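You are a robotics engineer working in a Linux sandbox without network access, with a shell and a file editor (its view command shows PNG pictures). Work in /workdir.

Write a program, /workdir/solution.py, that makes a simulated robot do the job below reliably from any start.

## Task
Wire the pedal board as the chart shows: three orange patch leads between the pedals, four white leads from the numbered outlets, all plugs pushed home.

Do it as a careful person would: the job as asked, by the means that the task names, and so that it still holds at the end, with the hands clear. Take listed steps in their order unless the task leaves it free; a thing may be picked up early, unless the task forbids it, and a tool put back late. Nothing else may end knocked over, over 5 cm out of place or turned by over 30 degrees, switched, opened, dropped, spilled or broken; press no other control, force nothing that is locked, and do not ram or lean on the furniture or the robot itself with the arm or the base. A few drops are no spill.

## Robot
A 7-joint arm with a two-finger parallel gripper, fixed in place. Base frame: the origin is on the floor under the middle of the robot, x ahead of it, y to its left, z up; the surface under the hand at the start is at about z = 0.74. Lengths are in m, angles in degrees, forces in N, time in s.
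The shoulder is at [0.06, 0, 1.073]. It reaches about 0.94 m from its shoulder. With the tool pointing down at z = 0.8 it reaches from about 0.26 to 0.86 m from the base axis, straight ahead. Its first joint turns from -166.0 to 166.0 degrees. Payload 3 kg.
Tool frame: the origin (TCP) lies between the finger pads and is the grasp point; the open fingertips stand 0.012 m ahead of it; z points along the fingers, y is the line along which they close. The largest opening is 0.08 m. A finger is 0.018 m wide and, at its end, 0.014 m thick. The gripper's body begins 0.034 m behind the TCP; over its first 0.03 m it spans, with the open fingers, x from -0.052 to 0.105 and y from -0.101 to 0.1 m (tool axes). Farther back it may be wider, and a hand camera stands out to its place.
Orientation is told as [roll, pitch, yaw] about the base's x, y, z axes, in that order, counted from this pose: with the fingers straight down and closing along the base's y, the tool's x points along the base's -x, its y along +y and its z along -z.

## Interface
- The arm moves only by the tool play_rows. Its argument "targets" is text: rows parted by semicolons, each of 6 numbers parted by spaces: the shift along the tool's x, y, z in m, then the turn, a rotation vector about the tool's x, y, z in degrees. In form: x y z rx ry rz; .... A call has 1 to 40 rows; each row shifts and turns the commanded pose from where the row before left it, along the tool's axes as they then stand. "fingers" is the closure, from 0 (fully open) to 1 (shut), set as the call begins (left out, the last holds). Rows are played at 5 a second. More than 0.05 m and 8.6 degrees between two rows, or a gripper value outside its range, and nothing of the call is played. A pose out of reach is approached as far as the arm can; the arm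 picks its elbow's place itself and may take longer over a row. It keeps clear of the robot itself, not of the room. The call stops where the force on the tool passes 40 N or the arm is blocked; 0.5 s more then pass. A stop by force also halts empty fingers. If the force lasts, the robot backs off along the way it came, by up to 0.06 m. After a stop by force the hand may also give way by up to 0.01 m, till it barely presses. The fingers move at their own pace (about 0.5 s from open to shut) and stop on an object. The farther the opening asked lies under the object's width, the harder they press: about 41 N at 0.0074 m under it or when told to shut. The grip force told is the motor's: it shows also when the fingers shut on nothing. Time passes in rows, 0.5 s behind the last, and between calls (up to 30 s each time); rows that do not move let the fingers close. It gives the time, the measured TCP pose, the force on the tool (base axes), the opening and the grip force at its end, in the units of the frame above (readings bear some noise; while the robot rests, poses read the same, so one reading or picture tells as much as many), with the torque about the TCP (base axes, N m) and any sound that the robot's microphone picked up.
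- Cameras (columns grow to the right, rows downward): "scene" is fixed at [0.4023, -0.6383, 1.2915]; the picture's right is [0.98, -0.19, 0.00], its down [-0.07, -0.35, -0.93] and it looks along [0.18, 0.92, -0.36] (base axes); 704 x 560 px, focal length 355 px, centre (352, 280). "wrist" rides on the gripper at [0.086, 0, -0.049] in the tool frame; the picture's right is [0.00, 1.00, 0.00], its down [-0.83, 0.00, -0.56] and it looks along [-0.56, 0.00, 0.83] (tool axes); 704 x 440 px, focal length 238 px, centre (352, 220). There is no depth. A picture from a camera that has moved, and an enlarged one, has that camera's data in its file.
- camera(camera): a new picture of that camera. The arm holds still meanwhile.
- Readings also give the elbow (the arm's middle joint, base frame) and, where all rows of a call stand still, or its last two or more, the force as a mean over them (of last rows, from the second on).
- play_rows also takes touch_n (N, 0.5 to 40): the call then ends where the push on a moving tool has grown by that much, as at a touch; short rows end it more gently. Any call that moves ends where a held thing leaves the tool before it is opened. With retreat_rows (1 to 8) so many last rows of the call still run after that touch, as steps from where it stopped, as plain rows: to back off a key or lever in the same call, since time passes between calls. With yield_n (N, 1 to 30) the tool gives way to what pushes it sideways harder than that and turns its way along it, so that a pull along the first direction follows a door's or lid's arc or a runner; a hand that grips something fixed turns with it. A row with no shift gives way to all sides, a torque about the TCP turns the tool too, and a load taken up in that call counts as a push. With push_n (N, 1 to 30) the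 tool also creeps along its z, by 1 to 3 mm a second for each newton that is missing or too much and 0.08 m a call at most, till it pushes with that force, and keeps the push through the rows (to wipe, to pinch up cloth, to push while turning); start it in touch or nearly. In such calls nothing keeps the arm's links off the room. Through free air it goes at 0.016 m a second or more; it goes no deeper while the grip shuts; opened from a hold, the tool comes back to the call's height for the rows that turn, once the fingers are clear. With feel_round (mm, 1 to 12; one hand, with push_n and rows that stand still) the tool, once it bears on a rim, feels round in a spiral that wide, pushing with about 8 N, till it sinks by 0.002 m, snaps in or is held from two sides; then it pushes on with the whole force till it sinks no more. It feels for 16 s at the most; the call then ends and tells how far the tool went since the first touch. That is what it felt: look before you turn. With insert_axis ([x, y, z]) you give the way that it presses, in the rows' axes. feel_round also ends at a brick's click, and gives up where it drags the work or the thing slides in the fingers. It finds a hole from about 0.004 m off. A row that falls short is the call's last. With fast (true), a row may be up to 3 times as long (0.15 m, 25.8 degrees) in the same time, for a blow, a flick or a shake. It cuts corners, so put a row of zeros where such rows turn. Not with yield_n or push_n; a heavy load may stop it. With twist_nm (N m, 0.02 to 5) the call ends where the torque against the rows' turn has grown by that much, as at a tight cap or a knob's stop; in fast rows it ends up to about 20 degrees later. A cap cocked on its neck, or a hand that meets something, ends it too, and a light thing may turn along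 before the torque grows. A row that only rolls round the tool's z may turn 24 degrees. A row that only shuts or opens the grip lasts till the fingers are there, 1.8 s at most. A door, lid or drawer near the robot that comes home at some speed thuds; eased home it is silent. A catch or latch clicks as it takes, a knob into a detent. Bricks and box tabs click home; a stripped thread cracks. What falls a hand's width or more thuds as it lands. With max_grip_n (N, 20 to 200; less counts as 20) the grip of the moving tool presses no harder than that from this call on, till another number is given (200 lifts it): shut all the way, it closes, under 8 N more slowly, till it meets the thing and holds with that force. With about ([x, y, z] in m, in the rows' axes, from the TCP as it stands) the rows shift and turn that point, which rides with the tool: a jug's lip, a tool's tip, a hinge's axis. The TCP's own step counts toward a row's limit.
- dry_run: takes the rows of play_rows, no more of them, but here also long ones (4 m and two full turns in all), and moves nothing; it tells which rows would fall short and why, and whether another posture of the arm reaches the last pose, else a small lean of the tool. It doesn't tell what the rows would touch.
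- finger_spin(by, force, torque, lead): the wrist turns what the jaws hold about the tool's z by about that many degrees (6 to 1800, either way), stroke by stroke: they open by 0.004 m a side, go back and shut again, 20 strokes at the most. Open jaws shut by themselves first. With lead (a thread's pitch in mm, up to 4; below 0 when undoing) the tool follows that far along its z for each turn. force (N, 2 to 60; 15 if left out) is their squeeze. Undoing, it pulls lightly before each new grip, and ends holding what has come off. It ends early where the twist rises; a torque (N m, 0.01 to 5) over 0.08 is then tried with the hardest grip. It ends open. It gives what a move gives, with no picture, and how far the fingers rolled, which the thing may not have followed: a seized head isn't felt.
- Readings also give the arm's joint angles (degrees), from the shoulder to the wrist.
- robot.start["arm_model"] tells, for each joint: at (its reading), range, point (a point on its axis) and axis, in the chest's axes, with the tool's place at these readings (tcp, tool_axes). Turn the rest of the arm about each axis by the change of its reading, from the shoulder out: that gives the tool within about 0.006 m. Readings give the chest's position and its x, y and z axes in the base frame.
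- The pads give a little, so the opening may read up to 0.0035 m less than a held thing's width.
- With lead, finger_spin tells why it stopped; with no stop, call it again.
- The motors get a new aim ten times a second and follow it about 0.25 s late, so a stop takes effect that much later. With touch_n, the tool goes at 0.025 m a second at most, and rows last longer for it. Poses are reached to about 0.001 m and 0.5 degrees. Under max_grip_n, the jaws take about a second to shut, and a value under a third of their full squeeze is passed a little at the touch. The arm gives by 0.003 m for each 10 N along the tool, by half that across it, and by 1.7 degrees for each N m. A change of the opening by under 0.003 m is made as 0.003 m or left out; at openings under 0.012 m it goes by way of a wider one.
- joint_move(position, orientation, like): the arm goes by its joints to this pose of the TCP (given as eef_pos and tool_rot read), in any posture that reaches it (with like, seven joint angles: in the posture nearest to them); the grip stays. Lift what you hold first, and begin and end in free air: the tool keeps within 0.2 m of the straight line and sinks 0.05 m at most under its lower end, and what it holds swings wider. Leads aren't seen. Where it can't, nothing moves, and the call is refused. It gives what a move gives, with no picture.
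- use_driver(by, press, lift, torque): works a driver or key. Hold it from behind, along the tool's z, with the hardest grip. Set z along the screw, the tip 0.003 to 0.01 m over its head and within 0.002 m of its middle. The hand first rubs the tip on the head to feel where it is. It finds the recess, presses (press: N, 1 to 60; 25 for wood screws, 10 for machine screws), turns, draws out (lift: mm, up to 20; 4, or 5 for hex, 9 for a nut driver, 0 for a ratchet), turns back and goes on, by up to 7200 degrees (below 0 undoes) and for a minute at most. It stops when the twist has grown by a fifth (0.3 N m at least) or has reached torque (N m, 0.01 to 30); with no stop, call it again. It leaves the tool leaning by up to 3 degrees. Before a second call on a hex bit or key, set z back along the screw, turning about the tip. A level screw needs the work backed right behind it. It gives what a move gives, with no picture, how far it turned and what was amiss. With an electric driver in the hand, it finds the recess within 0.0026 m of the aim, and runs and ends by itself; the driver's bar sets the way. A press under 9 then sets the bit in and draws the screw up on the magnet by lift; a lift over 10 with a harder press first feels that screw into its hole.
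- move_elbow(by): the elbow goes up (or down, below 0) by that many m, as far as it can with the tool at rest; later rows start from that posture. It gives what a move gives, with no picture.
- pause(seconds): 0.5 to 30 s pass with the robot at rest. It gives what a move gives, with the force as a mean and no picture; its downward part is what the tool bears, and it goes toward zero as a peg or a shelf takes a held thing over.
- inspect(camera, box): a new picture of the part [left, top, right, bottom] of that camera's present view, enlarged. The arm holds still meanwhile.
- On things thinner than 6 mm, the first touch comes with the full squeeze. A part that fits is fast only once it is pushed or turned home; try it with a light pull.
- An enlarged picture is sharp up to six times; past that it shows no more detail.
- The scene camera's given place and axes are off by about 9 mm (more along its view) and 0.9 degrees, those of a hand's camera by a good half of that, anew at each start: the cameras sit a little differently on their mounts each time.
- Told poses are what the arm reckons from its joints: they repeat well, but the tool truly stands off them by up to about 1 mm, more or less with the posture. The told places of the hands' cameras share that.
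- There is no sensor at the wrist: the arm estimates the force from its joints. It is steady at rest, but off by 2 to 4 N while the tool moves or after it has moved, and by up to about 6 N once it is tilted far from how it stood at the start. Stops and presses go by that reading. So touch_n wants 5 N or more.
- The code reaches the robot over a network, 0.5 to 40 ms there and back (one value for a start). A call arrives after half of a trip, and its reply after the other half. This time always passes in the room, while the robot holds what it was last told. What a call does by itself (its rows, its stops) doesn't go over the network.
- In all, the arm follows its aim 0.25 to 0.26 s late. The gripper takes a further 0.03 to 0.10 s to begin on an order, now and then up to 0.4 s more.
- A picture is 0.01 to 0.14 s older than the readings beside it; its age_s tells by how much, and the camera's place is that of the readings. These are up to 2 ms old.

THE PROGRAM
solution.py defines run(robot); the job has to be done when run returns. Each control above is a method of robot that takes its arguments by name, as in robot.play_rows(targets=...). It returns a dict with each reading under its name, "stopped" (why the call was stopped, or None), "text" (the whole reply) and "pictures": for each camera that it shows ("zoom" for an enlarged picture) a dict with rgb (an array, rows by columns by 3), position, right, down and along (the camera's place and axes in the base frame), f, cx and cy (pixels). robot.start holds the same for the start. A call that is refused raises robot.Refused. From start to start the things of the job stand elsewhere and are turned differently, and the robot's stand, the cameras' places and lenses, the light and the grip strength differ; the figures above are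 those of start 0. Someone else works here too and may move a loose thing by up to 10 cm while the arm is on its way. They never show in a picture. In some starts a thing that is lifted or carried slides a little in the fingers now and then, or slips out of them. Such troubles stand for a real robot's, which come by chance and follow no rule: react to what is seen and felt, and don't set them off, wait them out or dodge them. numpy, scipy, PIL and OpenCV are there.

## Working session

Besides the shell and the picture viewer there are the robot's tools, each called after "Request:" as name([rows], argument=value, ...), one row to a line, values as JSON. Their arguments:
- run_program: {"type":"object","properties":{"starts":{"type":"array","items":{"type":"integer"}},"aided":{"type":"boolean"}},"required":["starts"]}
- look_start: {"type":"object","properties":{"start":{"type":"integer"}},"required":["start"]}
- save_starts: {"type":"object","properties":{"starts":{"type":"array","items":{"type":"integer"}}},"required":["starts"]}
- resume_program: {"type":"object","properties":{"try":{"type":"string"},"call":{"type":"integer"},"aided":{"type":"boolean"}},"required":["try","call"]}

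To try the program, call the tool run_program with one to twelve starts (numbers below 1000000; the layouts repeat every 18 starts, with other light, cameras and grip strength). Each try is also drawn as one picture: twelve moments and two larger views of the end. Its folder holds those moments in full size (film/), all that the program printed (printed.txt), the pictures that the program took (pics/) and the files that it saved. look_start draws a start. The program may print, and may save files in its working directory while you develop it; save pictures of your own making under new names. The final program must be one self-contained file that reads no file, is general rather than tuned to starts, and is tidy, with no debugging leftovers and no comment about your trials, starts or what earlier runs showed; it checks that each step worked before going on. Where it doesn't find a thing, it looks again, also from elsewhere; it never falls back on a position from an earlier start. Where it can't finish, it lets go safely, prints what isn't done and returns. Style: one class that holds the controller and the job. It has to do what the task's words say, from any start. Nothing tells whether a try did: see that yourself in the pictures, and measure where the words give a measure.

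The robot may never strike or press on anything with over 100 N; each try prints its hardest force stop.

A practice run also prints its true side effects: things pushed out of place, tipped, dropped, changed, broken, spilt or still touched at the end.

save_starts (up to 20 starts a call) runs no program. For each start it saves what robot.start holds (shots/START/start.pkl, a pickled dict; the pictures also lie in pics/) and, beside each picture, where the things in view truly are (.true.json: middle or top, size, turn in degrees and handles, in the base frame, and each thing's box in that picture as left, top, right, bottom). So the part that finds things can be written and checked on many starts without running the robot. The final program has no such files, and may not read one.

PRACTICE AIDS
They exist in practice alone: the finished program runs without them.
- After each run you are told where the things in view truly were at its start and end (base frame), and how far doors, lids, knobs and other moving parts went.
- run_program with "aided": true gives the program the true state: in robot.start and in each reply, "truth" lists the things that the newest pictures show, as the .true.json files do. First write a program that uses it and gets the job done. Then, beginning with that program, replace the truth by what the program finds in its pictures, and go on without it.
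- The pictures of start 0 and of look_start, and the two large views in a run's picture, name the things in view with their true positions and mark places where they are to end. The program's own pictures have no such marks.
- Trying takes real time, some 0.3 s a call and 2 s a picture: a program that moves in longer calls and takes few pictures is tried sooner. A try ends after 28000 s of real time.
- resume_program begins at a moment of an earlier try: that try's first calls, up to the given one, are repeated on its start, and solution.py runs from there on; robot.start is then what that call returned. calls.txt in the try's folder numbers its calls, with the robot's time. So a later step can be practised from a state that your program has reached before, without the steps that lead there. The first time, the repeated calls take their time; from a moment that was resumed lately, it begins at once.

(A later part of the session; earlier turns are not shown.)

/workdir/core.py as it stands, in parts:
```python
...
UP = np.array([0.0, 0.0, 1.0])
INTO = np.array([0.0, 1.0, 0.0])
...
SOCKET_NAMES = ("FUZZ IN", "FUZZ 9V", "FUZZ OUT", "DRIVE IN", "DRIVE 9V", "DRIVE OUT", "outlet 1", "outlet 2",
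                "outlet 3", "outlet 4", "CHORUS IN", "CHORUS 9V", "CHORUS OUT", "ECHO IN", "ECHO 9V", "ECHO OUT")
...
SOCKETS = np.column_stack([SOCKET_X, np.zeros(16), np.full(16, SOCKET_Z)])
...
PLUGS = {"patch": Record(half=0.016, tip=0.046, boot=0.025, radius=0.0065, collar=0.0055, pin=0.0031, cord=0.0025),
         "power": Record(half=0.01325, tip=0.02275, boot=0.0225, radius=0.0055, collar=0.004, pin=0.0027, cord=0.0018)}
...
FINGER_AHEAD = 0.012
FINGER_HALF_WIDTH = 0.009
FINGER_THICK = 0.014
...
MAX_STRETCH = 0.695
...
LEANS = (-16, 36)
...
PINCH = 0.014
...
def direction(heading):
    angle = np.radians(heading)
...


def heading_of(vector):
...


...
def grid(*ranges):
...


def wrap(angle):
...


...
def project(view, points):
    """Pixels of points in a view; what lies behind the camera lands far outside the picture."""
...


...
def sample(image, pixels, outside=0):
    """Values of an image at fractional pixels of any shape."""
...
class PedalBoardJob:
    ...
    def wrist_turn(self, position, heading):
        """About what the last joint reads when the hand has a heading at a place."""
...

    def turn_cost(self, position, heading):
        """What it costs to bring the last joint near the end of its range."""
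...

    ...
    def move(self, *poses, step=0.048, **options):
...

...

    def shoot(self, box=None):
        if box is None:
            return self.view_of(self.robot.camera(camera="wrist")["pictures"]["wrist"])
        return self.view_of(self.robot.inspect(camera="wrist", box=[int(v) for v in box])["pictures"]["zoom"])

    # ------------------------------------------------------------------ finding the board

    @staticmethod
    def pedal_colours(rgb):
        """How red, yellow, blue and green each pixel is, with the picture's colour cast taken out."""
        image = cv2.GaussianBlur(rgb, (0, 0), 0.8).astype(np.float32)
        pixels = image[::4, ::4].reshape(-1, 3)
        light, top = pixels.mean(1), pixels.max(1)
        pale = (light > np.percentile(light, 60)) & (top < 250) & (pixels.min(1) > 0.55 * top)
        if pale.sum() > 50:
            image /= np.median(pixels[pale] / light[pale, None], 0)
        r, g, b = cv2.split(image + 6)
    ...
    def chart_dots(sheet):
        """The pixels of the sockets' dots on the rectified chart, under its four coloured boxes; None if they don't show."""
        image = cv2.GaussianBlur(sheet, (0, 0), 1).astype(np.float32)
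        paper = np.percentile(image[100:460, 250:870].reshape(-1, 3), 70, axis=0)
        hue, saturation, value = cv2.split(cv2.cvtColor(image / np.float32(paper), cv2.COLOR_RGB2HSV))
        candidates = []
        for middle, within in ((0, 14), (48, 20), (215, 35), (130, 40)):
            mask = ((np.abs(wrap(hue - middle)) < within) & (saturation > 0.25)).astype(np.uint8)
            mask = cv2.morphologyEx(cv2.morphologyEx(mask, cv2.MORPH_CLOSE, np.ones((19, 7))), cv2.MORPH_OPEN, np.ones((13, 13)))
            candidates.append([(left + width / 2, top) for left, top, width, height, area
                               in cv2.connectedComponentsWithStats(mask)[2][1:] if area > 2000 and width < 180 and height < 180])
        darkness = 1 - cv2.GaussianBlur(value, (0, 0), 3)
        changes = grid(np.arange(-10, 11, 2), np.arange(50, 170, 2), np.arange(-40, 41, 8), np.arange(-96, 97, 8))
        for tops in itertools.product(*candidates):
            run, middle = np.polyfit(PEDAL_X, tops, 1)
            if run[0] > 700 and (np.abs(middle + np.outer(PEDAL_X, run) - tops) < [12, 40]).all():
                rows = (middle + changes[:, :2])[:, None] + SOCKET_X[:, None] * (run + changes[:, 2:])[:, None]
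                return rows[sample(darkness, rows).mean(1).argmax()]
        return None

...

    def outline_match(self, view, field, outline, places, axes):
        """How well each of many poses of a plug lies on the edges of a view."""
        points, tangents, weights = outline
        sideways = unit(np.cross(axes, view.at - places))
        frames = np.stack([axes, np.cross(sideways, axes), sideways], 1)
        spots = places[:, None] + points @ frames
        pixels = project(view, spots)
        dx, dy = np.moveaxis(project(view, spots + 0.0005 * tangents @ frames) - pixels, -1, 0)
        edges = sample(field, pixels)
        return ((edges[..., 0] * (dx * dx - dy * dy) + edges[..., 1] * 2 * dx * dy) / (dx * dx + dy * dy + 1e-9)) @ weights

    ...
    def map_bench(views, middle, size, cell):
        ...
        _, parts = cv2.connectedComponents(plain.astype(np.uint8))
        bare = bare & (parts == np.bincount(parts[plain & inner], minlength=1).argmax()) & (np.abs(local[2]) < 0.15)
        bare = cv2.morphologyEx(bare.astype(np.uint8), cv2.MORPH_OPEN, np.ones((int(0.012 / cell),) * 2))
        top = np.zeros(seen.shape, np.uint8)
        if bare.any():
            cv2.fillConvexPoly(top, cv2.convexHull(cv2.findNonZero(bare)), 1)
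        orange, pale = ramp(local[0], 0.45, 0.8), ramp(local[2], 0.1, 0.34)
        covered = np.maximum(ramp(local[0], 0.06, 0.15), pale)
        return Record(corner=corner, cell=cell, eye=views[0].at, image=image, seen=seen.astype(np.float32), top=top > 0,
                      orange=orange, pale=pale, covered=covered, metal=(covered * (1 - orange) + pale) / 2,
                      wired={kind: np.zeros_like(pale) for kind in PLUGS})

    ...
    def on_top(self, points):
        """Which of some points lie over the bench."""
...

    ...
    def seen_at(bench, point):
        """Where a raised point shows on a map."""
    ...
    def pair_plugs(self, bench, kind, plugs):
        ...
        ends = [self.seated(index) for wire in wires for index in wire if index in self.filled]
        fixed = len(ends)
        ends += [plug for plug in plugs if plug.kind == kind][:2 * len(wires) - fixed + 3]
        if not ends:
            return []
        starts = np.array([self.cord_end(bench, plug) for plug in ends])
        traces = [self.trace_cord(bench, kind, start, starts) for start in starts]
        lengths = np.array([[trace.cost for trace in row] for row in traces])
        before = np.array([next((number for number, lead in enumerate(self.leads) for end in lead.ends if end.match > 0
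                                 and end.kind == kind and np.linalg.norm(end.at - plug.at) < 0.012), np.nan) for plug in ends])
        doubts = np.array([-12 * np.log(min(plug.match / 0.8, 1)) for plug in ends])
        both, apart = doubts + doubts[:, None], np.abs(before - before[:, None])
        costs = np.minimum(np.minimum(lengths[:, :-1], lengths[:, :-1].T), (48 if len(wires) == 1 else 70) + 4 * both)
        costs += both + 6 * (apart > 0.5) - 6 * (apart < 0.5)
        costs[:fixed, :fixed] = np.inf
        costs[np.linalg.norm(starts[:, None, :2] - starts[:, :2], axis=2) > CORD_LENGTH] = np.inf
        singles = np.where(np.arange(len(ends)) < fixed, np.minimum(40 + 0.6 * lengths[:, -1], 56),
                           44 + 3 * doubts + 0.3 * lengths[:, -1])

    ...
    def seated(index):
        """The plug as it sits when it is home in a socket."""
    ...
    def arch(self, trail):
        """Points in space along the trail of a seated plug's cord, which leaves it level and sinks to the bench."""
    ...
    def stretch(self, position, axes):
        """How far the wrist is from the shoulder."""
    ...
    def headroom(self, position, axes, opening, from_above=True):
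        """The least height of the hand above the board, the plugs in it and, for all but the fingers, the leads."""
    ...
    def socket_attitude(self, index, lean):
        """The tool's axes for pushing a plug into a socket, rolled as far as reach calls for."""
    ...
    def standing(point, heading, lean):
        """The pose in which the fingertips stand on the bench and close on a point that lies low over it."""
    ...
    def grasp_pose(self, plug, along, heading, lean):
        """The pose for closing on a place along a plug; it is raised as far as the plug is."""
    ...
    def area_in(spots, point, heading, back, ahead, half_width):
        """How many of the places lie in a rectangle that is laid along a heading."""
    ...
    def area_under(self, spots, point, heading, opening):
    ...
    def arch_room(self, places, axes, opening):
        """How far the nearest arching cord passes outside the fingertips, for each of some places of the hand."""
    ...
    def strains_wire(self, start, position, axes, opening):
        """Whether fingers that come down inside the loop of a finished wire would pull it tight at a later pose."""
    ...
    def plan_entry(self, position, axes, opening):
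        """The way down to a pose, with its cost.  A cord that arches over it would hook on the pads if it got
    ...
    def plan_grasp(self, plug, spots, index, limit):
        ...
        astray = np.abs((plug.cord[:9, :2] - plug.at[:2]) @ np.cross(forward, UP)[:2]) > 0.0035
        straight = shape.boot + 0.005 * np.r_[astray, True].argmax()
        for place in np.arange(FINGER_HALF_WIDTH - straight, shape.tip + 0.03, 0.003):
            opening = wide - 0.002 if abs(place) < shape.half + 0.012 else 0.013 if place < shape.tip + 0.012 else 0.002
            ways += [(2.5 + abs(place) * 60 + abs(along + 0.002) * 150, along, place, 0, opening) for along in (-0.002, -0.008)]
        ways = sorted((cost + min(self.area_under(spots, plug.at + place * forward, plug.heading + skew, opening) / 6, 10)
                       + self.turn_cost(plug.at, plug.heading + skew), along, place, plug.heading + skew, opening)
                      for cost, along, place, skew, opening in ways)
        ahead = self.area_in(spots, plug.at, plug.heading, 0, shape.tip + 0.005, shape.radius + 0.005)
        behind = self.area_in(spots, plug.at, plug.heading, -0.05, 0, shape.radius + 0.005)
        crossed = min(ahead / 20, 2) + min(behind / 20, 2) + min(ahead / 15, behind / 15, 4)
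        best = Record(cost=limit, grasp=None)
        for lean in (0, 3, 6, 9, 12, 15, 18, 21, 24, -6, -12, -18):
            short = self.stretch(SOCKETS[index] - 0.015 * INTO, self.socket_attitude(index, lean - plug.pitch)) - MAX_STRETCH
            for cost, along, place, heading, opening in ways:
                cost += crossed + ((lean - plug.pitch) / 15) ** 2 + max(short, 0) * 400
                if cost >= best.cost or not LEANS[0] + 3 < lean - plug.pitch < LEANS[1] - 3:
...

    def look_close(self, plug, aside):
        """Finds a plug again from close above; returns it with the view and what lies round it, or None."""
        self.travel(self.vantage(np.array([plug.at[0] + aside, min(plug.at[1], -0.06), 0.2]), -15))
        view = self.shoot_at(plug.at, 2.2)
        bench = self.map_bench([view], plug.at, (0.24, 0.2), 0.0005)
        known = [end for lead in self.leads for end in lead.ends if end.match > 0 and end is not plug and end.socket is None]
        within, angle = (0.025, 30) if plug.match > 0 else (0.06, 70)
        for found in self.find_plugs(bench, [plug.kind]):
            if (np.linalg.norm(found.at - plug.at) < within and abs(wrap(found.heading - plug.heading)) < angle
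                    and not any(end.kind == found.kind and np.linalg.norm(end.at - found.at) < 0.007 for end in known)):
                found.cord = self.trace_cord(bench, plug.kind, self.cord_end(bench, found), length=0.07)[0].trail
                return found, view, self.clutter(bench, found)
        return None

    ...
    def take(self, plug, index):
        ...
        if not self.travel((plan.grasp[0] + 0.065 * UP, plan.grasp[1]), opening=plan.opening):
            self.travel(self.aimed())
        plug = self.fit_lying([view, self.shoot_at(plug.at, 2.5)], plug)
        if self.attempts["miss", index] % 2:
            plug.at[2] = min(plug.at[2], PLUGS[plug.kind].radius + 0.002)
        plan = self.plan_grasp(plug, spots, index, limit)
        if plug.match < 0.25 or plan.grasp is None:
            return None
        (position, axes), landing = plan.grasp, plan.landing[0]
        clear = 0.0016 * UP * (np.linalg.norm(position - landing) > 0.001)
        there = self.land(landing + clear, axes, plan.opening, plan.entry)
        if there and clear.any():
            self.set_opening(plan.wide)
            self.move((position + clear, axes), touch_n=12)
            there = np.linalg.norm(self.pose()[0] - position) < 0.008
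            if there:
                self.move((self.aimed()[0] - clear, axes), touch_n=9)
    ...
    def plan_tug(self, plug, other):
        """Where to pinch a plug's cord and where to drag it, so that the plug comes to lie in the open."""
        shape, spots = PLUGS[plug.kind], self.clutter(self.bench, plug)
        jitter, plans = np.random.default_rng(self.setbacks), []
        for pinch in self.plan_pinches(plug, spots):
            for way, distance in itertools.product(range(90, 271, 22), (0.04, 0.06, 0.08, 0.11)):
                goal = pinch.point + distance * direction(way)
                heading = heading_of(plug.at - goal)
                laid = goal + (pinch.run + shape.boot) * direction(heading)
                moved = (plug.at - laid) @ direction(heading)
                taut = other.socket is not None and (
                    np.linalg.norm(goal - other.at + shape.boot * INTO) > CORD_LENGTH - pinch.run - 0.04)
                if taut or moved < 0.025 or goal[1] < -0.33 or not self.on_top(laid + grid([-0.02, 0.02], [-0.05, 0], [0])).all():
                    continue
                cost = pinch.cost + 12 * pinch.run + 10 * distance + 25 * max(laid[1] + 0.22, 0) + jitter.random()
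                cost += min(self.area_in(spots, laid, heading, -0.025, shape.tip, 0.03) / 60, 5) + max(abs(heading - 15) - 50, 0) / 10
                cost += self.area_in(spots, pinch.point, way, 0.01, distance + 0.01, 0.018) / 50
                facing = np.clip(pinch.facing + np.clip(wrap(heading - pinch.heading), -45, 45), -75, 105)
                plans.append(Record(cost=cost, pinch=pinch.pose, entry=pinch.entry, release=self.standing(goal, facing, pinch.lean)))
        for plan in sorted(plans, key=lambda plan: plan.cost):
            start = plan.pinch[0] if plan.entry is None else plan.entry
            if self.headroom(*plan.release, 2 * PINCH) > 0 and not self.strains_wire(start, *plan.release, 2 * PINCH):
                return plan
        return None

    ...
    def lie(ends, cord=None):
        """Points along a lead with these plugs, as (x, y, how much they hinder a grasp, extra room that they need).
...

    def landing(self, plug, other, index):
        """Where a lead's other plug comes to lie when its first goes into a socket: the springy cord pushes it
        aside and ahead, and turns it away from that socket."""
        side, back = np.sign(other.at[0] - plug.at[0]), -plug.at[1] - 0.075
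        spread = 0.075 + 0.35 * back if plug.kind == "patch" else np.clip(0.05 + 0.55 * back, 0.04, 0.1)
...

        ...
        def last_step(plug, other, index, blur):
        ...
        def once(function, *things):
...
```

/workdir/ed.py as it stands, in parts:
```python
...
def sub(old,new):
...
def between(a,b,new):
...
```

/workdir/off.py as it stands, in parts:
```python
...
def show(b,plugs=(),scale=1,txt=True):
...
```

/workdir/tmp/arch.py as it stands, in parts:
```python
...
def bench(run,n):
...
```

```bash
cd /workdir && cat tmp/step.sh && tmp/step.sh 022_start123 11 | cut -c1-210 | head -90
```

```text
#!/bin/bash
# run, step number (index of OVER) -> log of that step
awk -v k=$2 '/^OVER/{n++} n==k+1{print} n>k+1{exit}' runs/$1/log.txt | grep -v "shot \|look_over\|get_clear" | sed -e "s/{'touch_n': \([0-9]*\)}/tn\1/; s/stopped in row [0-9]*: the force on the tool changed.*/TOUCH/; s/ q4 [0-9]*//; s/ r[0-9]*$//; s/  */ /g" | cut -c1-${3:-150}
OVER s82 pa(-179,-198,6.5|-9 m0.89)-pa(-138,-204,6.5|-7 m0.93):7 pa(-30,-137,6.5|61 m0.89)-S10:5 S4-po(-124,-42,5.5|-26 m0.97):11 
STEP take po(-124,-42,5.5|-26 m0.97) -> 6 cost 5.6 s85 cpu 5.7
 [look_close] t427 n8 at [-123. 1. 138.3] err [0.5 0.6 0.2] 0.1 F [-1. -0. 1.] gap 20.2
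 close po(-123,-43,5.5|-28 m0.90)
 plan cost 5.7 lean 15 skew 12 slide 0 open 23 back 12 ENTRY [ 5. -20.]
 [take] t433 n5 at [-127.4 -52.1 79.7] err [-0.3 0.7 0.5] 0.3 F [-1. 2. -0.] gap 23.3
 lying po(-123,-43,4.3|-28,-0 m0.60)
 plan cost 5.4 lean 12 skew 12 slide 0 open 23 back 12 ENTRY [ 10. -20.]
 [land] t438 n2 at [-117.2 -71.5 74.1] err [0.3 0.9 0.2] 0.3 F [-1. 1. -1.] gap 2.4
 [land] t439 n2 at [-117.4 -71.4 62.4] err [0.1 1. 0.4] 0.3 F [ 0. 1. -0.] gap 2.4
 [land] t441 n1 at [-117.4 -71.9 28.5] err [0.1 0.4 0.6] 0.3 F [-1. 2. 0.] gap 2.4 tn9
 [land] t442 n1 at [-127.3 -53.6 27.4] err [ 0.2 -1.2 -0.5] 0.2 F [-1. -4. -1.] gap 2.2 tn9
 [land] t444 n1 at [-127. -55. 27.] err [ 0.5 -2.6 -0.9] 0.2 F [-1. -1. -0.] gap 23.3
 [land] t445 n1 at [-127.7 -52.2 15.3] err [-0.2 0.2 1.4] 0.3 F [-2. 0. 2.] gap 23.5 tn9
 [grip] t446 n1 at [-128.4 -52.1 15.3] err [-0.9 0.3 1.4] 0.3 F [-3. 1. 3.] gap 3.3
 [take] t447 n1 at [-127.2 -52.1 15.4] err [0.3 0.2 1.5] 0.3 F [-2. -0. 3.] gap 19.1
 [rise] t449 n2 at [-127.3 -52. 39.5] err [ 0.2 0.4 -60.5] 0.3 F [-2. 1. -2.] gap 19.1 tn6 TOUCH
 [rise] t450 n2 at [-127. -52.1 41.6] err [ 0.5 0.3 -58.4] 0.6 F [-2. 1. -5.] gap 19.4 tn6 TOUCH
 [rise] t451 n2 at [-127.1 -51.4 42.4] err [ 0.4 1. -57.6] 0.3 F [-1. 1. -6.] gap 19.1 tn6 TOUCH
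 take None gap 19.1
RESULT 6 False t 451 real 2038
BOARD moved [[2.7, -13.9], [2.6, 1.2]] [-2.2 -6.82 0. 1.82]
```

```bash
cd /workdir && python3 tmp/brief.py '022_*' | cut -c1-400; cat > tmp/unused.py <<'E'
import ast,re,collections
src=open('core.py').read(); t=ast.parse(src)
names=collections.Counter(n.id for n in ast.walk(t) if isinstance(n,ast.Name) and isinstance(n.ctx,ast.Load))
attrs=collections.Counter(n.attr for n in ast.walk(t) if isinstance(n,ast.Attribute) and isinstance(n.ctx,ast.Load))
for n in t.body:
    if isinstance(n,ast.Assign):
        for x in n.targets:
            if not names[x.id]: print('unused const',x.id)
    if isinstance(n,ast.FunctionDef) and not names[n.name]: print('unused fn',n.name)
    if isinstance(n,ast.ClassDef):
        for m in n.body:
            if isinstance(m,ast.FunctionDef):
                if not attrs[m.name]: print('unused method',m.name)
                loads={x.id for x in ast.walk(m) if isinstance(x,ast.Name) and isinstance(x.ctx,ast.Load)}
                for x in ast.walk(m):
                    if isinstance(x,ast.Name) and isinstance(x.ctx,ast.Store) and x.id not in loads and x.id!='_': print('unused local',m.name,x.id)
                    if isinstance(x,ast.arg) and x.arg not in loads: print('unused arg',m.name,x.arg)
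for n in ast.walk(t):
    if isinstance(n,ast.Call) and getattr(n.func,'id','')=='Record':
        for k in n.keywords:
            if k.arg and not attrs[k.arg]: print('unused field',k.arg,n.lineno)
E
python3 tmp/unused.py
```

```text
117 #0:6 #1:4 #2:13 #3:12 #4:5eh #5:10h #6:1 #7:7 #8:3 #9:2 #10:8(5)h #11:14 #12:9 #13:11 SEATST DONE14
118 #0:13 #1:12 #2:8 #3:6 #4:4 #5:7 #6:14(6)ehSX #7tug14(7)HHHHHH #8:14(4)ptX #9tug14(9) #10:14(5) #11:9 #12:11 #13:3 #14tug2(7) #15:2 #16:10h #17:5 #18:1(6)ctX #19tug1(7) #20tug1(9)HHH #21tug1(11) #22:1(10)etX #23tug1(13) #24:1(5)e SEATST DONE14
119 #0:8 #1:14 #2:6 #3:4 #4:5eh #5:10h #6:3 #7:2(4)tX #8tug2(7) #9:7 #10:2(4) #11:13 #12tug12(7) #13:12(6) #14:1(5) #15tug9(5) #16:9(6)dX #17tug9(7) #18tug11(5) #19:11(5) #20:9(4) SEATST DONE14
120 #0:12 #1:13 #2:9 #3:11 #4:6 #5:4 #6:10e #7:5 #8:8 #9:14 #10:1 #11:7 #12:3 #13:2 SEATST DONE14
121 #0:8 #1:14 #2:9 #3:13 #4:12 #5tug11(7) #6:11 #7:10 #8:5 #9:4 #10:6 #11:3 #12tug2(7) #13:7 #14:2 #15:1 SEATST DONE14
122 #0:13 #1:12 #2:3 #3:2ctX #4:14e #5:6dX #6:4 #7:6(4) #8:10 #9:5 #10:7 #11tug2(7) #12:1(6) #13:11 #14:9 #15:8 #18:2(4) SEATST DONE14
123 #0:13 #1:12 #2:11 #3:9 #4:7 #5:1 #6:4 #7:8 #8:14 #9:10 #10tug6(7) #11:6(5)etXHHH BOARD #12:5 #13tug6(9) #14:6(8) #15:3 #16:2 SEATST DONE14
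124 #0:12 #1:13(6) #2:9 #3:11 #4:1 #5:2 #6:3 #7:4 #8:6(5) #9:10 #10:5dX #11:8 #12:5(4) #13:14 #14:7 SEATST DONE14
125 #0:3h #1:2 #2:7 #3:1 #4:9 #5:11 #6:10 #7:5 #8:6 #9:4 #10:8 #11:14 #12:13(4) #13tug12(7) #14:12 SEATST DONE14
126 #0:13 #1:12h #2:9 #3:11 #4:8e #5:14 #6:10 #7:5 #8:6 #9:4 #10:3 #11:2 #12tug7(5) #13:7 #14:1 SEATST DONE14
127 #0:13 #1:12 #2:2 #3:3 #4:6 #5:4 #6:14 #7:9(4) #8:11 #9:10eh #10:5 #11:8 pull8 #15:8 #16:7 #17:1 SEATST DONE14
132 #0:4 #1:3h #2:2 #3:9 #4:11 #5:13h #6:12(4)tX #7:12(6)h #8:1 #9tug6(7) #10:6(4)tX #11:6(8) #12:7 #13:8(4) #14:14 #15tug5(5) #16:5(4) #17:10 SEATST DONE14
unused method __init__
unused arg outline_match self
unused arg landing self
unused field image 696
```

```bash
cd /workdir && cat build.sh mkdev.sh ed.py; grep -n "\.image" devjob.py overs.py tmp/*.py | head; awk 'length>120 {print FILENAME":"FNR":"$0}' src/*.py
```

```text
#!/bin/bash
cd /workdir; cat src/[0-9]*.py > core.py; python3 -c "import core"
#!/bin/bash
# self-contained program with logging
cd /workdir; ./build.sh
python3 - <<'PY'
c=open('core.py').read(); c=c[:c.index('\ndef run(robot):')].replace('MAX_SETBACKS = 30','MAX_SETBACKS = 16')
d=open('devjob.py').read().replace("; sys.path.insert(0,'/workdir')",'').replace('from core import *\nimport core\n','')
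d=d[:d.index('    def restore(')]
open('solution.py','w').write(c+'\n'+d+'\n\ndef run(robot):\n    Dev(robot).run()\n')
PY
python3 -c "import solution"
import glob
def _find(text):
    hits=[p for p in sorted(glob.glob('/workdir/src/[0-9]*.py')) if text in open(p).read()]
    if len(hits)!=1: print('!! MISMATCH',len(hits),repr(text[:70])); return None
    return hits[0]
def sub(old,new):
    p=_find(old)
    if p: s=open(p).read(); open(p,'w').write(s.replace(old,new))
def between(a,b,new):
    p=_find(a)
    if not p: return
    s=open(p).read(); i=s.index(a); j=s.find(b,i+1) if b else len(s)
    if j<0: print('!! NO END',repr(b)); return
    open(p,'w').write(s[:i]+new+s[j:])
src/10_arm.py:50:            twist = self.wrist_turn(goal, heading_of(-goal_axes[:, 0])) - self.wrist_turn(position, heading_of(-axes[:, 0]))
src/10_arm.py:95:        """Moves through free air, but by touch while a seated lead may have caught on the hand; tells whether none pulls."""
src/20_board.py:54:                    match = match + sign * sample(cv2.GaussianBlur(colour, (0, 0), blur), project(view, spots)).mean(1) / 4
src/25_chart.py:5:        """The pixels of the sockets' dots on the rectified chart, under its four coloured boxes; None if they don't show."""
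src/25_chart.py:12:            mask = cv2.morphologyEx(cv2.morphologyEx(mask, cv2.MORPH_CLOSE, np.ones((19, 7))), cv2.MORPH_OPEN, np.ones((13, 13)))
src/25_chart.py:14:                               in cv2.connectedComponentsWithStats(mask)[2][1:] if area > 2000 and width < 180 and height < 180])
src/30_fit.py:46:        return ((edges[..., 0] * (dx * dx - dy * dy) + edges[..., 1] * 2 * dx * dy) / (dx * dx + dy * dy + 1e-9)) @ weights
src/30_fit.py:49:        """Searches, coarse to fine, the offsets for which pose_of lays a plug on the edges; gives them and the match."""
src/30_fit.py:59:            match = np.mean([self.outline_match(view, cv2.GaussianBlur(field, (0, 0), blur * scale), outline, places, axes)
src/30_fit.py:82:        return Record(kind=plug.kind, at=pose_of(offsets[None])[0][0], heading=plug.heading + offsets[3], pitch=offsets[4],
src/40_leads.py:102:                found.append(Record(kind=kind, at=np.array([x, y, PLUGS[kind].radius]), heading=wrap(heading), pitch=0.0,
src/40_leads.py:119:        lines = [plug.at[:2] + np.linspace(-0.012, 0.012, 7)[:, None] * direction(plug.heading)[:2] for plug in (one, other)]
src/40_leads.py:130:        support = cv2.GaussianBlur(own, (0, 0), 0.0008 / bench.cell) + 0.25 * bench.covered * (1 - own) + 0.2 * (1 - bench.seen)
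src/40_leads.py:169:                                 and end.kind == kind and np.linalg.norm(end.at - plug.at) < 0.012), np.nan) for plug in ends])
src/40_leads.py:187:                options.append((cost + (singles[first] if second < 0 else costs[first, second]), pairs + ((first, second),)))
src/40_leads.py:210:        return Record(kind=kind, at=SOCKETS[index] - PLUGS[kind].half * INTO, heading=0.0, pitch=0.0, match=1.0, socket=index)
src/40_leads.py:218:        points = SOCKETS[index] + grid(np.linspace(-0.003, 0.003, 5), np.linspace(-0.004, 0.002, 3) - shape.half - shape.boot, [0])
src/40_leads.py:257:        """The pose that brings the camera to a place, or as far behind it as reach calls for, to look at what lies below."""
src/50_grasp.py:13:        x, share, z, side = grid([-0.0095, 0, 0.0095], np.linspace(0, 1, 5), np.linspace(FINGER_AHEAD, -0.03, 8), [-1, 1]).T
src/50_grasp.py:16:                grid([-0.026, 0.026], np.linspace(-0.102, 0.102, 5), [-0.06]), grid([-0.053], [-0.035, 0, 0.035], [-0.044]),
src/50_grasp.py:68:        for line, radius in lines + [(self.seen_at(bench, arch[arch[:, 2] > 0.025]), 0.005) for arch in self.arches.values()]:
src/50_grasp.py:95:        corners = position[:2] + grid([-1, 1], [-1, 1]) * [FINGER_HALF_WIDTH, opening / 2 + FINGER_THICK] @ [[x, y], [y, -x]]
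src/50_grasp.py:111:            costs = 1.5 + 60 * np.linalg.norm(offsets, axis=1) + 900 * np.maximum(0.004 - self.arch_room(position + offsets, axes, 0), 0)
src/50_grasp.py:135:            ways += [(2.5 + abs(place) * 60 + abs(along + 0.002) * 150, along, place, 0, opening) for along in (-0.002, -0.008)]
src/50_grasp.py:136:        ways = sorted((cost + min(self.area_under(spots, plug.at + place * forward, plug.heading + skew, opening) / 6, 10)
src/50_grasp.py:144:            short = self.stretch(SOCKETS[index] - 0.015 * INTO, self.socket_attitude(index, lean - plug.pitch)) - MAX_STRETCH
src/50_grasp.py:149:                grasp, landing = self.grasp_pose(plug, along, heading, lean), self.grasp_pose(plug, place, heading, lean)
src/50_grasp.py:150:                if self.stretch(*grasp) > MAX_STRETCH + 0.003 or self.headroom(*grasp, max(wide, opening), from_above=False) <= 0:
src/50_grasp.py:155:                if forward[1] < 0 and self.headroom(grasp[0] - back * forward + 0.005 * UP, grasp[1], wide - 0.008) <= 0:
src/50_grasp.py:157:                if cost + extra < best.cost and not self.strains_wire(start, grasp[0] - back * forward, grasp[1], wide - 0.008):
src/50_grasp.py:158:                    best = Record(cost=cost + extra, lean=lean, grasp=grasp, landing=landing, entry=entry, opening=opening,
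src/50_grasp.py:167:        known = [end for lead in self.leads for end in lead.ends if end.match > 0 and end is not plug and end.socket is None]
src/50_grasp.py:185:        """Draws the open fingers back by that much, rises clear of the board and opens wide, so that nothing stays wedged."""
src/50_grasp.py:221:        self.move((np.r_[first[:2], position[2] + 0.06], axes), (np.r_[first[:2], max(first[2] + 0.024, 0.062 * near)], axes),
src/50_grasp.py:311:                ways.append((self.area_under(spots, point, facing, PINCH) / 5 + abs(skew) / 20 + lean / 15, facing, lean))
src/50_grasp.py:332:                if taut or moved < 0.025 or goal[1] < -0.33 or not self.on_top(laid + grid([-0.02, 0.02], [-0.05, 0], [0])).all():
src/50_grasp.py:335:                cost += min(self.area_in(spots, laid, heading, -0.025, shape.tip, 0.03) / 60, 5) + max(abs(heading - 15) - 50, 0) / 10
src/50_grasp.py:338:                plans.append(Record(cost=cost, pinch=pinch.pose, entry=pinch.entry, release=self.standing(goal, facing, pinch.lean)))
src/60_plug.py:18:        room = self.headroom(position, axes, 2 * PLUGS[held.kind].radius) + 0.002 * (1 + min(self.attempts["push", index], 3))
src/60_plug.py:38:            if np.linalg.norm(again.at - held.at) < 0.002 and abs(again.lean - held.lean) < 3 and again.match > 0.7 * held.match:
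src/60_plug.py:153:        lean = next((lean for lean in range(0, 16, 3) if self.stretch(plug.at, self.socket_attitude(index, lean)) < MAX_STRETCH), 15)
src/70_job.py:69:                                       after=self.lie([self.seated(first), lands])), last_step(lands, None, second, 0.018)])
src/70_job.py:88:                    and self.filled.intersection(wire) == {end.socket for end in lead.ends} - {None}} for lead in self.leads]
src/70_job.py:104:            left, lying, cost = [list(options[number][wire][way]) for number, (wire, way) in enumerate(picks)], list(lines), 0
src/70_job.py:111:                    cost += 1 + once(beside_made, step) + sum(once(beside, step, line) for line in lying if line is not None)
src/70_job.py:214:            state = "not wired" if not self.home.issuperset(wire) else "wired" if wire in self.traced else "cord not confirmed"
```

```bash
cd /workdir && cp core.py tmp/core_v9.py && cat > tmp/e.py <<'E'
from ed import *
sub('''            twist = self.wrist_turn(goal, heading_of(-goal_axes[:, 0])) - self.wrist_turn(position, heading_of(-axes[:, 0]))
''','''            twist = (self.wrist_turn(goal, heading_of(-goal_axes[:, 0]))
                     - self.wrist_turn(position, heading_of(-axes[:, 0])))
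''')
sub('''"""Moves through free air, but by touch while a seated lead may have caught on the hand; tells whether none pulls."""''',
'''"""Moves through free air, by touch while a seated lead may hang on the hand; tells whether none pulls."""''')
sub('''                    match = match + sign * sample(cv2.GaussianBlur(colour, (0, 0), blur), project(view, spots)).mean(1) / 4
''','''                    shown = sample(cv2.GaussianBlur(colour, (0, 0), blur), project(view, spots))
                    match = match + sign * shown.mean(1) / 4
''')
sub('''"""The pixels of the sockets' dots on the rectified chart, under its four coloured boxes; None if they don't show."""''',
'''"""The pixels of the sockets' dots on the rectified chart, under its four coloured boxes, or None."""''')
between('''            mask = cv2.morphologyEx(cv2.morphologyEx(mask, cv2.MORPH_CLOSE''','''        darkness =''',
'''            mask = cv2.morphologyEx(mask, cv2.MORPH_CLOSE, np.ones((19, 7)))
            boxes = cv2.connectedComponentsWithStats(cv2.morphologyEx(mask, cv2.MORPH_OPEN, np.ones((13, 13))))[2][1:]
            candidates.append([(left + width / 2, top) for left, top, width, height, area in boxes
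                               if area > 2000 and width < 180 and height < 180])
''')
sub('''    def outline_match(self, view, field, outline, places, axes):''','''    @staticmethod
    def outline_match(view, field, outline, places, axes):''')
sub('''        return ((edges[..., 0] * (dx * dx - dy * dy) + edges[..., 1] * 2 * dx * dy) / (dx * dx + dy * dy + 1e-9)) @ weights
''','''        agreement = (edges[..., 0] * (dx * dx - dy * dy) + edges[..., 1] * 2 * dx * dy) / (dx * dx + dy * dy + 1e-9)
        return agreement @ weights
''')
sub('''"""Searches, coarse to fine, the offsets for which pose_of lays a plug on the edges; gives them and the match."""''',
'''"""The offsets, searched coarse to fine, for which pose_of lays a plug on the edges, and their match."""''')
sub('''            match = np.mean([self.outline_match(view, cv2.GaussianBlur(field, (0, 0), blur * scale), outline, places, axes)
                             for view, field, scale in zip(views, fields, scales)], 0)
''','''            blurred = [cv2.GaussianBlur(field, (0, 0), blur * scale) for field, scale in zip(fields, scales)]
            match = np.mean([self.outline_match(view, field, outline, places, axes)
                             for view, field in zip(views, blurred)], 0)
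''')
sub('''heading=plug.heading + offsets[3], pitch=offsets[4],
                      match=match, cord=plug.cord)''','''heading=plug.heading + offsets[3],
                      pitch=offsets[4], match=match, cord=plug.cord)''')
sub('''eye=views[0].at, image=image, seen=''','''eye=views[0].at, seen=''')
sub('''heading=wrap(heading), pitch=0.0,
                                    match=fine.max(), socket=None))''','''heading=wrap(heading),
                                    pitch=0.0, match=fine.max(), socket=None))''')
sub('''        lines = [plug.at[:2] + np.linspace(-0.012, 0.012, 7)[:, None] * direction(plug.heading)[:2] for plug in (one, other)]
''','''        lengthwise = np.linspace(-0.012, 0.012, 7)[:, None]
        lines = [plug.at[:2] + lengthwise * direction(plug.heading)[:2] for plug in (one, other)]
''')
sub('''        support = cv2.GaussianBlur(own, (0, 0), 0.0008 / bench.cell) + 0.25 * bench.covered * (1 - own) + 0.2 * (1 - bench.seen)
''','''        support = (cv2.GaussianBlur(own, (0, 0), 0.0008 / bench.cell) + 0.25 * bench.covered * (1 - own)
                   + 0.2 * (1 - bench.seen))
''')
between('''        before = np.array([next((number for number, lead''','''        doubts =''',
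'''        known = [(number, end.at) for number, lead in enumerate(self.leads) for end in lead.ends
                 if end.match > 0 and end.kind == kind]
        before = np.array([next((number for number, at in known if np.linalg.norm(at - plug.at) < 0.012), np.nan)
                           for plug in ends])
''')
sub('''                options.append((cost + (singles[first] if second < 0 else costs[first, second]), pairs + ((first, second),)))
''','''                cost += singles[first] if second < 0 else costs[first, second]
                options.append((cost, pairs + ((first, second),)))
''')
sub('''heading=0.0, pitch=0.0, match=1.0, socket=index)''','''heading=0.0, pitch=0.0, match=1.0,
                      socket=index)''')
sub('''        points = SOCKETS[index] + grid(np.linspace(-0.003, 0.003, 5), np.linspace(-0.004, 0.002, 3) - shape.half - shape.boot, [0])
''','''        lengthwise = np.linspace(-0.004, 0.002, 3) - shape.half - shape.boot
        points = SOCKETS[index] + grid(np.linspace(-0.003, 0.003, 5), lengthwise, [0])
''')
sub('''"""The pose that brings the camera to a place, or as far behind it as reach calls for, to look at what lies below."""''',
'''"""The pose in which the camera looks down from a place, or from as far behind it as reach calls for."""''')
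sub('''        x, share, z, side = grid([-0.0095, 0, 0.0095], np.linspace(0, 1, 5), np.linspace(FINGER_AHEAD, -0.03, 8), [-1, 1]).T
''','''        depths = np.linspace(FINGER_AHEAD, -0.03, 8)
        x, share, z, side = grid([-0.0095, 0, 0.0095], np.linspace(0, 1, 5), depths, [-1, 1]).T
''')
sub('''[-0.06]), grid([-0.053], [-0.035, 0, 0.035], [-0.044]),
''','''[-0.06]),
                grid([-0.053], [-0.035, 0, 0.035], [-0.044]),
''')
sub('''        for line, radius in lines + [(self.seen_at(bench, arch[arch[:, 2] > 0.025]), 0.005) for arch in self.arches.values()]:
''','''        lines += [(self.seen_at(bench, arch[arch[:, 2] > 0.025]), 0.005) for arch in self.arches.values()]
        for line, radius in lines:
''')
sub('''        corners = position[:2] + grid([-1, 1], [-1, 1]) * [FINGER_HALF_WIDTH, opening / 2 + FINGER_THICK] @ [[x, y], [y, -x]]
''','''        extent = [FINGER_HALF_WIDTH, opening / 2 + FINGER_THICK]
        corners = position[:2] + grid([-1, 1], [-1, 1]) * extent @ [[x, y], [y, -x]]
''')
sub('''            costs = 1.5 + 60 * np.linalg.norm(offsets, axis=1) + 900 * np.maximum(0.004 - self.arch_room(position + offsets, axes, 0), 0)
''','''            lack = np.maximum(0.004 - self.arch_room(position + offsets, axes, 0), 0)
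            costs = 1.5 + 60 * np.linalg.norm(offsets, axis=1) + 900 * lack
''')
between('''            ways += [(2.5 + abs(place) * 60''','''        ahead = self.area_in(spots, plug.at''',
'''            ways += [(2.5 + abs(place) * 60 + abs(along + 0.002) * 150, along, place, 0, opening)
                     for along in (-0.002, -0.008)]
        for number, (cost, along, place, skew, opening) in enumerate(ways):
            heading = plug.heading + skew
            cost += min(self.area_under(spots, plug.at + place * forward, heading, opening) / 6, 10)
            ways[number] = cost + self.turn_cost(plug.at, heading), along, place, heading, opening
        ways.sort()
''')
between('''            short = self.stretch(SOCKETS[index] - 0.015 * INTO, self.socket_attitude(index, lean - plug.pitch))''','''    def look_close(''',
'''            pushing = self.socket_attitude(index, lean - plug.pitch)
            short = self.stretch(SOCKETS[index] - 0.015 * INTO, pushing) - MAX_STRETCH
            for cost, along, place, heading, opening in ways:
                cost += crossed + ((lean - plug.pitch) / 15) ** 2 + max(short, 0) * 400
                if cost >= best.cost or not LEANS[0] + 3 < lean - plug.pitch < LEANS[1] - 3:
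                    break
                position, axes = self.grasp_pose(plug, along, heading, lean)
                if (self.stretch(position, axes) > MAX_STRETCH + 0.003
                        or self.headroom(position, axes, max(wide, opening), from_above=False) <= 0):
                    continue
                landing = self.grasp_pose(plug, place, heading, lean)[0]
                extra, entry = self.plan_entry(landing, axes, opening)
                start, width = landing if entry is None else entry, wide - 0.008
                back = shape.tip + 0.005 if ahead > 8 or place < along - 0.004 else 0.012
                if forward[1] < 0 and self.headroom(position - back * forward + 0.005 * UP, axes, width) <= 0:
                    back = 0.0
                if cost + extra < best.cost and not self.strains_wire(start, position - back * forward, axes, width):
                    best = Record(cost=cost + extra, lean=lean, grasp=(position, axes), landing=landing, entry=entry,
                                  opening=opening, wide=wide, back=back)
        return best

''')
sub('''(position, axes), landing = plan.grasp, plan.landing[0]''','''(position, axes), landing = plan.grasp, plan.landing''')
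sub('''        known = [end for lead in self.leads for end in lead.ends if end.match > 0 and end is not plug and end.socket is None]
''','''        known = [end for lead in self.leads for end in lead.ends
                 if end.match > 0 and end is not plug and end.socket is None]
''')
sub('''"""Draws the open fingers back by that much, rises clear of the board and opens wide, so that nothing stays wedged."""''',
'''"""Draws the open fingers back by that much, rises clear of the board and opens wide to shed anything wedged."""''')
sub('''        self.move((np.r_[first[:2], position[2] + 0.06], axes), (np.r_[first[:2], max(first[2] + 0.024, 0.062 * near)], axes),
                  opening=opening if entry is None else None)
''','''        heights = position[2] + 0.06, max(first[2] + 0.024, 0.062 * near)
        self.move(*[(np.r_[first[:2], z], axes) for z in heights], opening=opening if entry is None else None)
''')
sub('''                ways.append((self.area_under(spots, point, facing, PINCH) / 5 + abs(skew) / 20 + lean / 15, facing, lean))
''','''                cost = self.area_under(spots, point, facing, PINCH) / 5 + abs(skew) / 20 + lean / 15
                ways.append((cost, facing, lean))
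''')
between('''                if taut or moved < 0.025 or goal[1]''','''        for plan in sorted(plans''',
'''                if (taut or moved < 0.025 or goal[1] < -0.33
                        or not self.on_top(laid + grid([-0.02, 0.02], [-0.05, 0], [0])).all()):
                    continue
                cost = pinch.cost + 12 * pinch.run + 10 * distance + 25 * max(laid[1] + 0.22, 0) + jitter.random()
                cost += min(self.area_in(spots, laid, heading, -0.025, shape.tip, 0.03) / 60, 5)
                cost += max(abs(heading - 15) - 50, 0) / 10
                cost += self.area_in(spots, pinch.point, way, 0.01, distance + 0.01, 0.018) / 50
                facing = np.clip(pinch.facing + np.clip(wrap(heading - pinch.heading), -45, 45), -75, 105)
                plans.append(Record(cost=cost, pinch=pinch.pose, entry=pinch.entry,
                                    release=self.standing(goal, facing, pinch.lean)))
''')
sub('''        room = self.headroom(position, axes, 2 * PLUGS[held.kind].radius) + 0.002 * (1 + min(self.attempts["push", index], 3))
''','''        leeway = 0.002 * (1 + min(self.attempts["push", index], 3))
        room = self.headroom(position, axes, 2 * PLUGS[held.kind].radius) + leeway
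''')
sub('''            if np.linalg.norm(again.at - held.at) < 0.002 and abs(again.lean - held.lean) < 3 and again.match > 0.7 * held.match:
''','''            if (np.linalg.norm(again.at - held.at) < 0.002 and abs(again.lean - held.lean) < 3
                    and again.match > 0.7 * held.match):
''')
sub('''        lean = next((lean for lean in range(0, 16, 3) if self.stretch(plug.at, self.socket_attitude(index, lean)) < MAX_STRETCH), 15)
''','''        lean = next((lean for lean in range(0, 16, 3)
                     if self.stretch(plug.at, self.socket_attitude(index, lean)) < MAX_STRETCH), 15)
''')
sub('''    def landing(self, plug, other, index):''','''    @staticmethod
    def landing(plug, other, index):''')
sub('''                                       after=self.lie([self.seated(first), lands])), last_step(lands, None, second, 0.018)])
''','''                                       after=self.lie([self.seated(first), lands])),
                                last_step(lands, None, second, 0.018)])
''')
sub('''{end.socket for end in lead.ends} - {None}} for lead in self.leads]''','''{end.socket for end in lead.ends} - {None}}
                   for lead in self.leads]''')
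sub('''            left, lying, cost = [list(options[number][wire][way]) for number, (wire, way) in enumerate(picks)], list(lines), 0
''','''            left = [list(options[number][wire][way]) for number, (wire, way) in enumerate(picks)]
            lying, cost = list(lines), 0
''')
sub('''                    cost += 1 + once(beside_made, step) + sum(once(beside, step, line) for line in lying if line is not None)
''','''                    loose = sum(once(beside, step, line) for line in lying if line is not None)
                    cost += 1 + once(beside_made, step) + loose
''')
sub('''            state = "not wired" if not self.home.issuperset(wire) else "wired" if wire in self.traced else "cord not confirmed"
            print(f"{SOCKET_NAMES[wire[0]]} to {SOCKET_NAMES[wire[1]]}: {state}")
''','''            made = "wired" if wire in self.traced else "plugged in, but the cord could not be followed"
            state = made if self.home.issuperset(wire) else "not wired"
            print(f"{SOCKET_NAMES[wire[0]]} to {SOCKET_NAMES[wire[1]]}: {state}")
''')
E
PYTHONPATH=. python3 tmp/e.py; head -3 src/10_arm.py | cat -A | cut -c1-60; tail -3 src/00_head.py | cat -A | cut -c1-60; grep -n "landing" devjob.py; ./build.sh; awk 'length>120 {print FILENAME":"FNR":"length": "$0}' src/*.py; python3 tmp/unused.py; cat off.py | head -40; ls tmp/*.py
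```

```text
class PedalBoardJob:$
    """Holds the controller, the perception and the job."""$
$
               for a, b, c in (scores[row, column - 1:column
    return np.array([column, row]) + offsets, scores[row, co
$
59:        if caller(())=='take': s.say('  plan',r.grasp and 'cost %.1f lean %d skew %.0f slide %.0f open %.0f back %.0f'%(r.cost,r.lean,wrap(heading_of(-r.grasp[1][:,0])-p.heading),(r.grasp[0]-r.landing[0])@direction(p.heading)*1e3,r.opening*1e3,r.back*1e3)+('' if r.entry is None else ' ENTRY %s'%((r.entry-r.landing[0])[:2]*1e3).round()))
unused method __init__
import sys; sys.path.insert(0,'/workdir')
from devjob import *
from mont import mont
from PIL import Image
import glob,os
_start=pickle.load(open('/workdir/shots/0/start.pkl','rb'))
class Off(PedalBoardJob):
    harm=8
    def say(s,*a): print(*a)
def load(run,i,cls=Off):
    f=glob.glob(f'/workdir/runs/*{run}/s{i:03d}.pkl'); f.sort()
    rec=pickle.load(open(f[-1],'rb'))
    j=cls(Record(start=_start)); j.board=rec['board']; j.mount=rec['mount']; j.reading=rec['reading']; j.aim=j.measured_in_base()
    j.__dict__.update(pickle.loads(rec['state']))
    j.who=rec['who']
    return j,j.view_of(rec['picture'])
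def ortho(v,z=0.004,cell=0.001,box=(-.38,.38,-.38,0.0),im=None):
    return rectify(v,v.rgb if im is None else im,np.array([box[0],box[3],z]),cell*ALONG,-cell*INTO,(int((box[1]-box[0])/cell),int((box[3]-box[2])/cell)))
def draw_plug(j,v,im,kind,at,axis,held=False,col=(0,255,0),scale=1):
    pts,_,_=j.outline(kind,held); s=unit(np.cross(axis,v.at-at)); F=np.stack([axis,np.cross(s,axis),s])
    for p in project(v,at+pts@F): cv2.circle(im,(int(round(((p[0]+.5)*scale-.5)*16)),int(round(((p[1]+.5)*scale-.5)*16))),20,col,-1,cv2.LINE_AA,4)
def held_pose(j,h):
    p,R=j.pose(); a=np.radians(h.lean); return p+R@h.at,R@np.array([-np.cos(a),np.radians(getattr(h,'skew',0)),np.sin(a)])
def axis_of(pl):
    a=np.radians(pl.pitch); return direction(np.float64(pl.heading))*np.cos(a)+UP*np.sin(a)
def crop(im,c,w,h):
    return cv2.getRectSubPix(im,(w,h),(float(c[0]),float(c[1])))
def show(b,plugs=(),scale=1,txt=True):
    im=np.clip((b.image-8)*120/np.median(b.image[...,2]),0,255).astype(np.uint8)
    if scale!=1: im=cv2.resize(im,None,fx=scale,fy=scale)
    px=lambda p: tuple(int(round(t)) for t in (p[:2]-b.corner[:2])*[1,-1]/b.cell*scale)
    for k,p in enumerate(plugs):
        g=PLUGS[p.kind]; d=direction(np.float64(p.heading)); c=(255,0,255) if p.kind=='patch' else (0,200,0)
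        cv2.line(im,px(p.at),px(p.at+g.tip*d),c,1); cv2.circle(im,px(p.at),2,c,-1)
        if txt: cv2.putText(im,'%s'%(getattr(p,'label',None) or '%.2f'%p.match),px(p.at+[0.006,0,0]),0,0.4,(255,255,0),1)
    return im
def truth_plugs(j,run,i):
    f=sorted(glob.glob(f'/workdir/runs/*{run}/s{i:03d}.pkl'))[-1]; rec=pickle.load(open(f,'rb'))
    return [(t['name'].split()[0],j.to_board(np.array(t['centre']),np.eye(3))[0],wrap(t['yaw']-180-j.board[3]),t.get('tilt')) for t in rec.get('truth',[]) if 'plug' in t['name']]
tmp/arch.py
tmp/ba.py
tmp/ba2.py
tmp/brief.py
tmp/chart.py
tmp/chart2.py
tmp/chart3.py
tmp/chart4.py
tmp/chk.py
tmp/close.py
tmp/coarse.py
tmp/core_v9.py
tmp/creep.py
tmp/det.py
tmp/devsol.py
tmp/e.py
tmp/e1.py
tmp/e2.py
tmp/e3.py
tmp/fallback_v4.py
tmp/fl.py
tmp/h.py
tmp/heldfit.py
tmp/hf2.py
tmp/land.py
tmp/last.py
tmp/mont.py
tmp/pl.py
tmp/plan.py
tmp/plan2.py
tmp/present.py
tmp/press.py
tmp/pushes.py
tmp/q7.py
tmp/s105.py
tmp/solution_v9.py
tmp/swap.py
tmp/t.py
tmp/t1.py
tmp/t103.py
tmp/t2.py
tmp/t3.py
tmp/t4.py
tmp/t71.py
tmp/t86.py
tmp/t96.py
tmp/takes.py
tmp/tr.py
tmp/unused.py
tmp/v.py
tmp/verify.py
```

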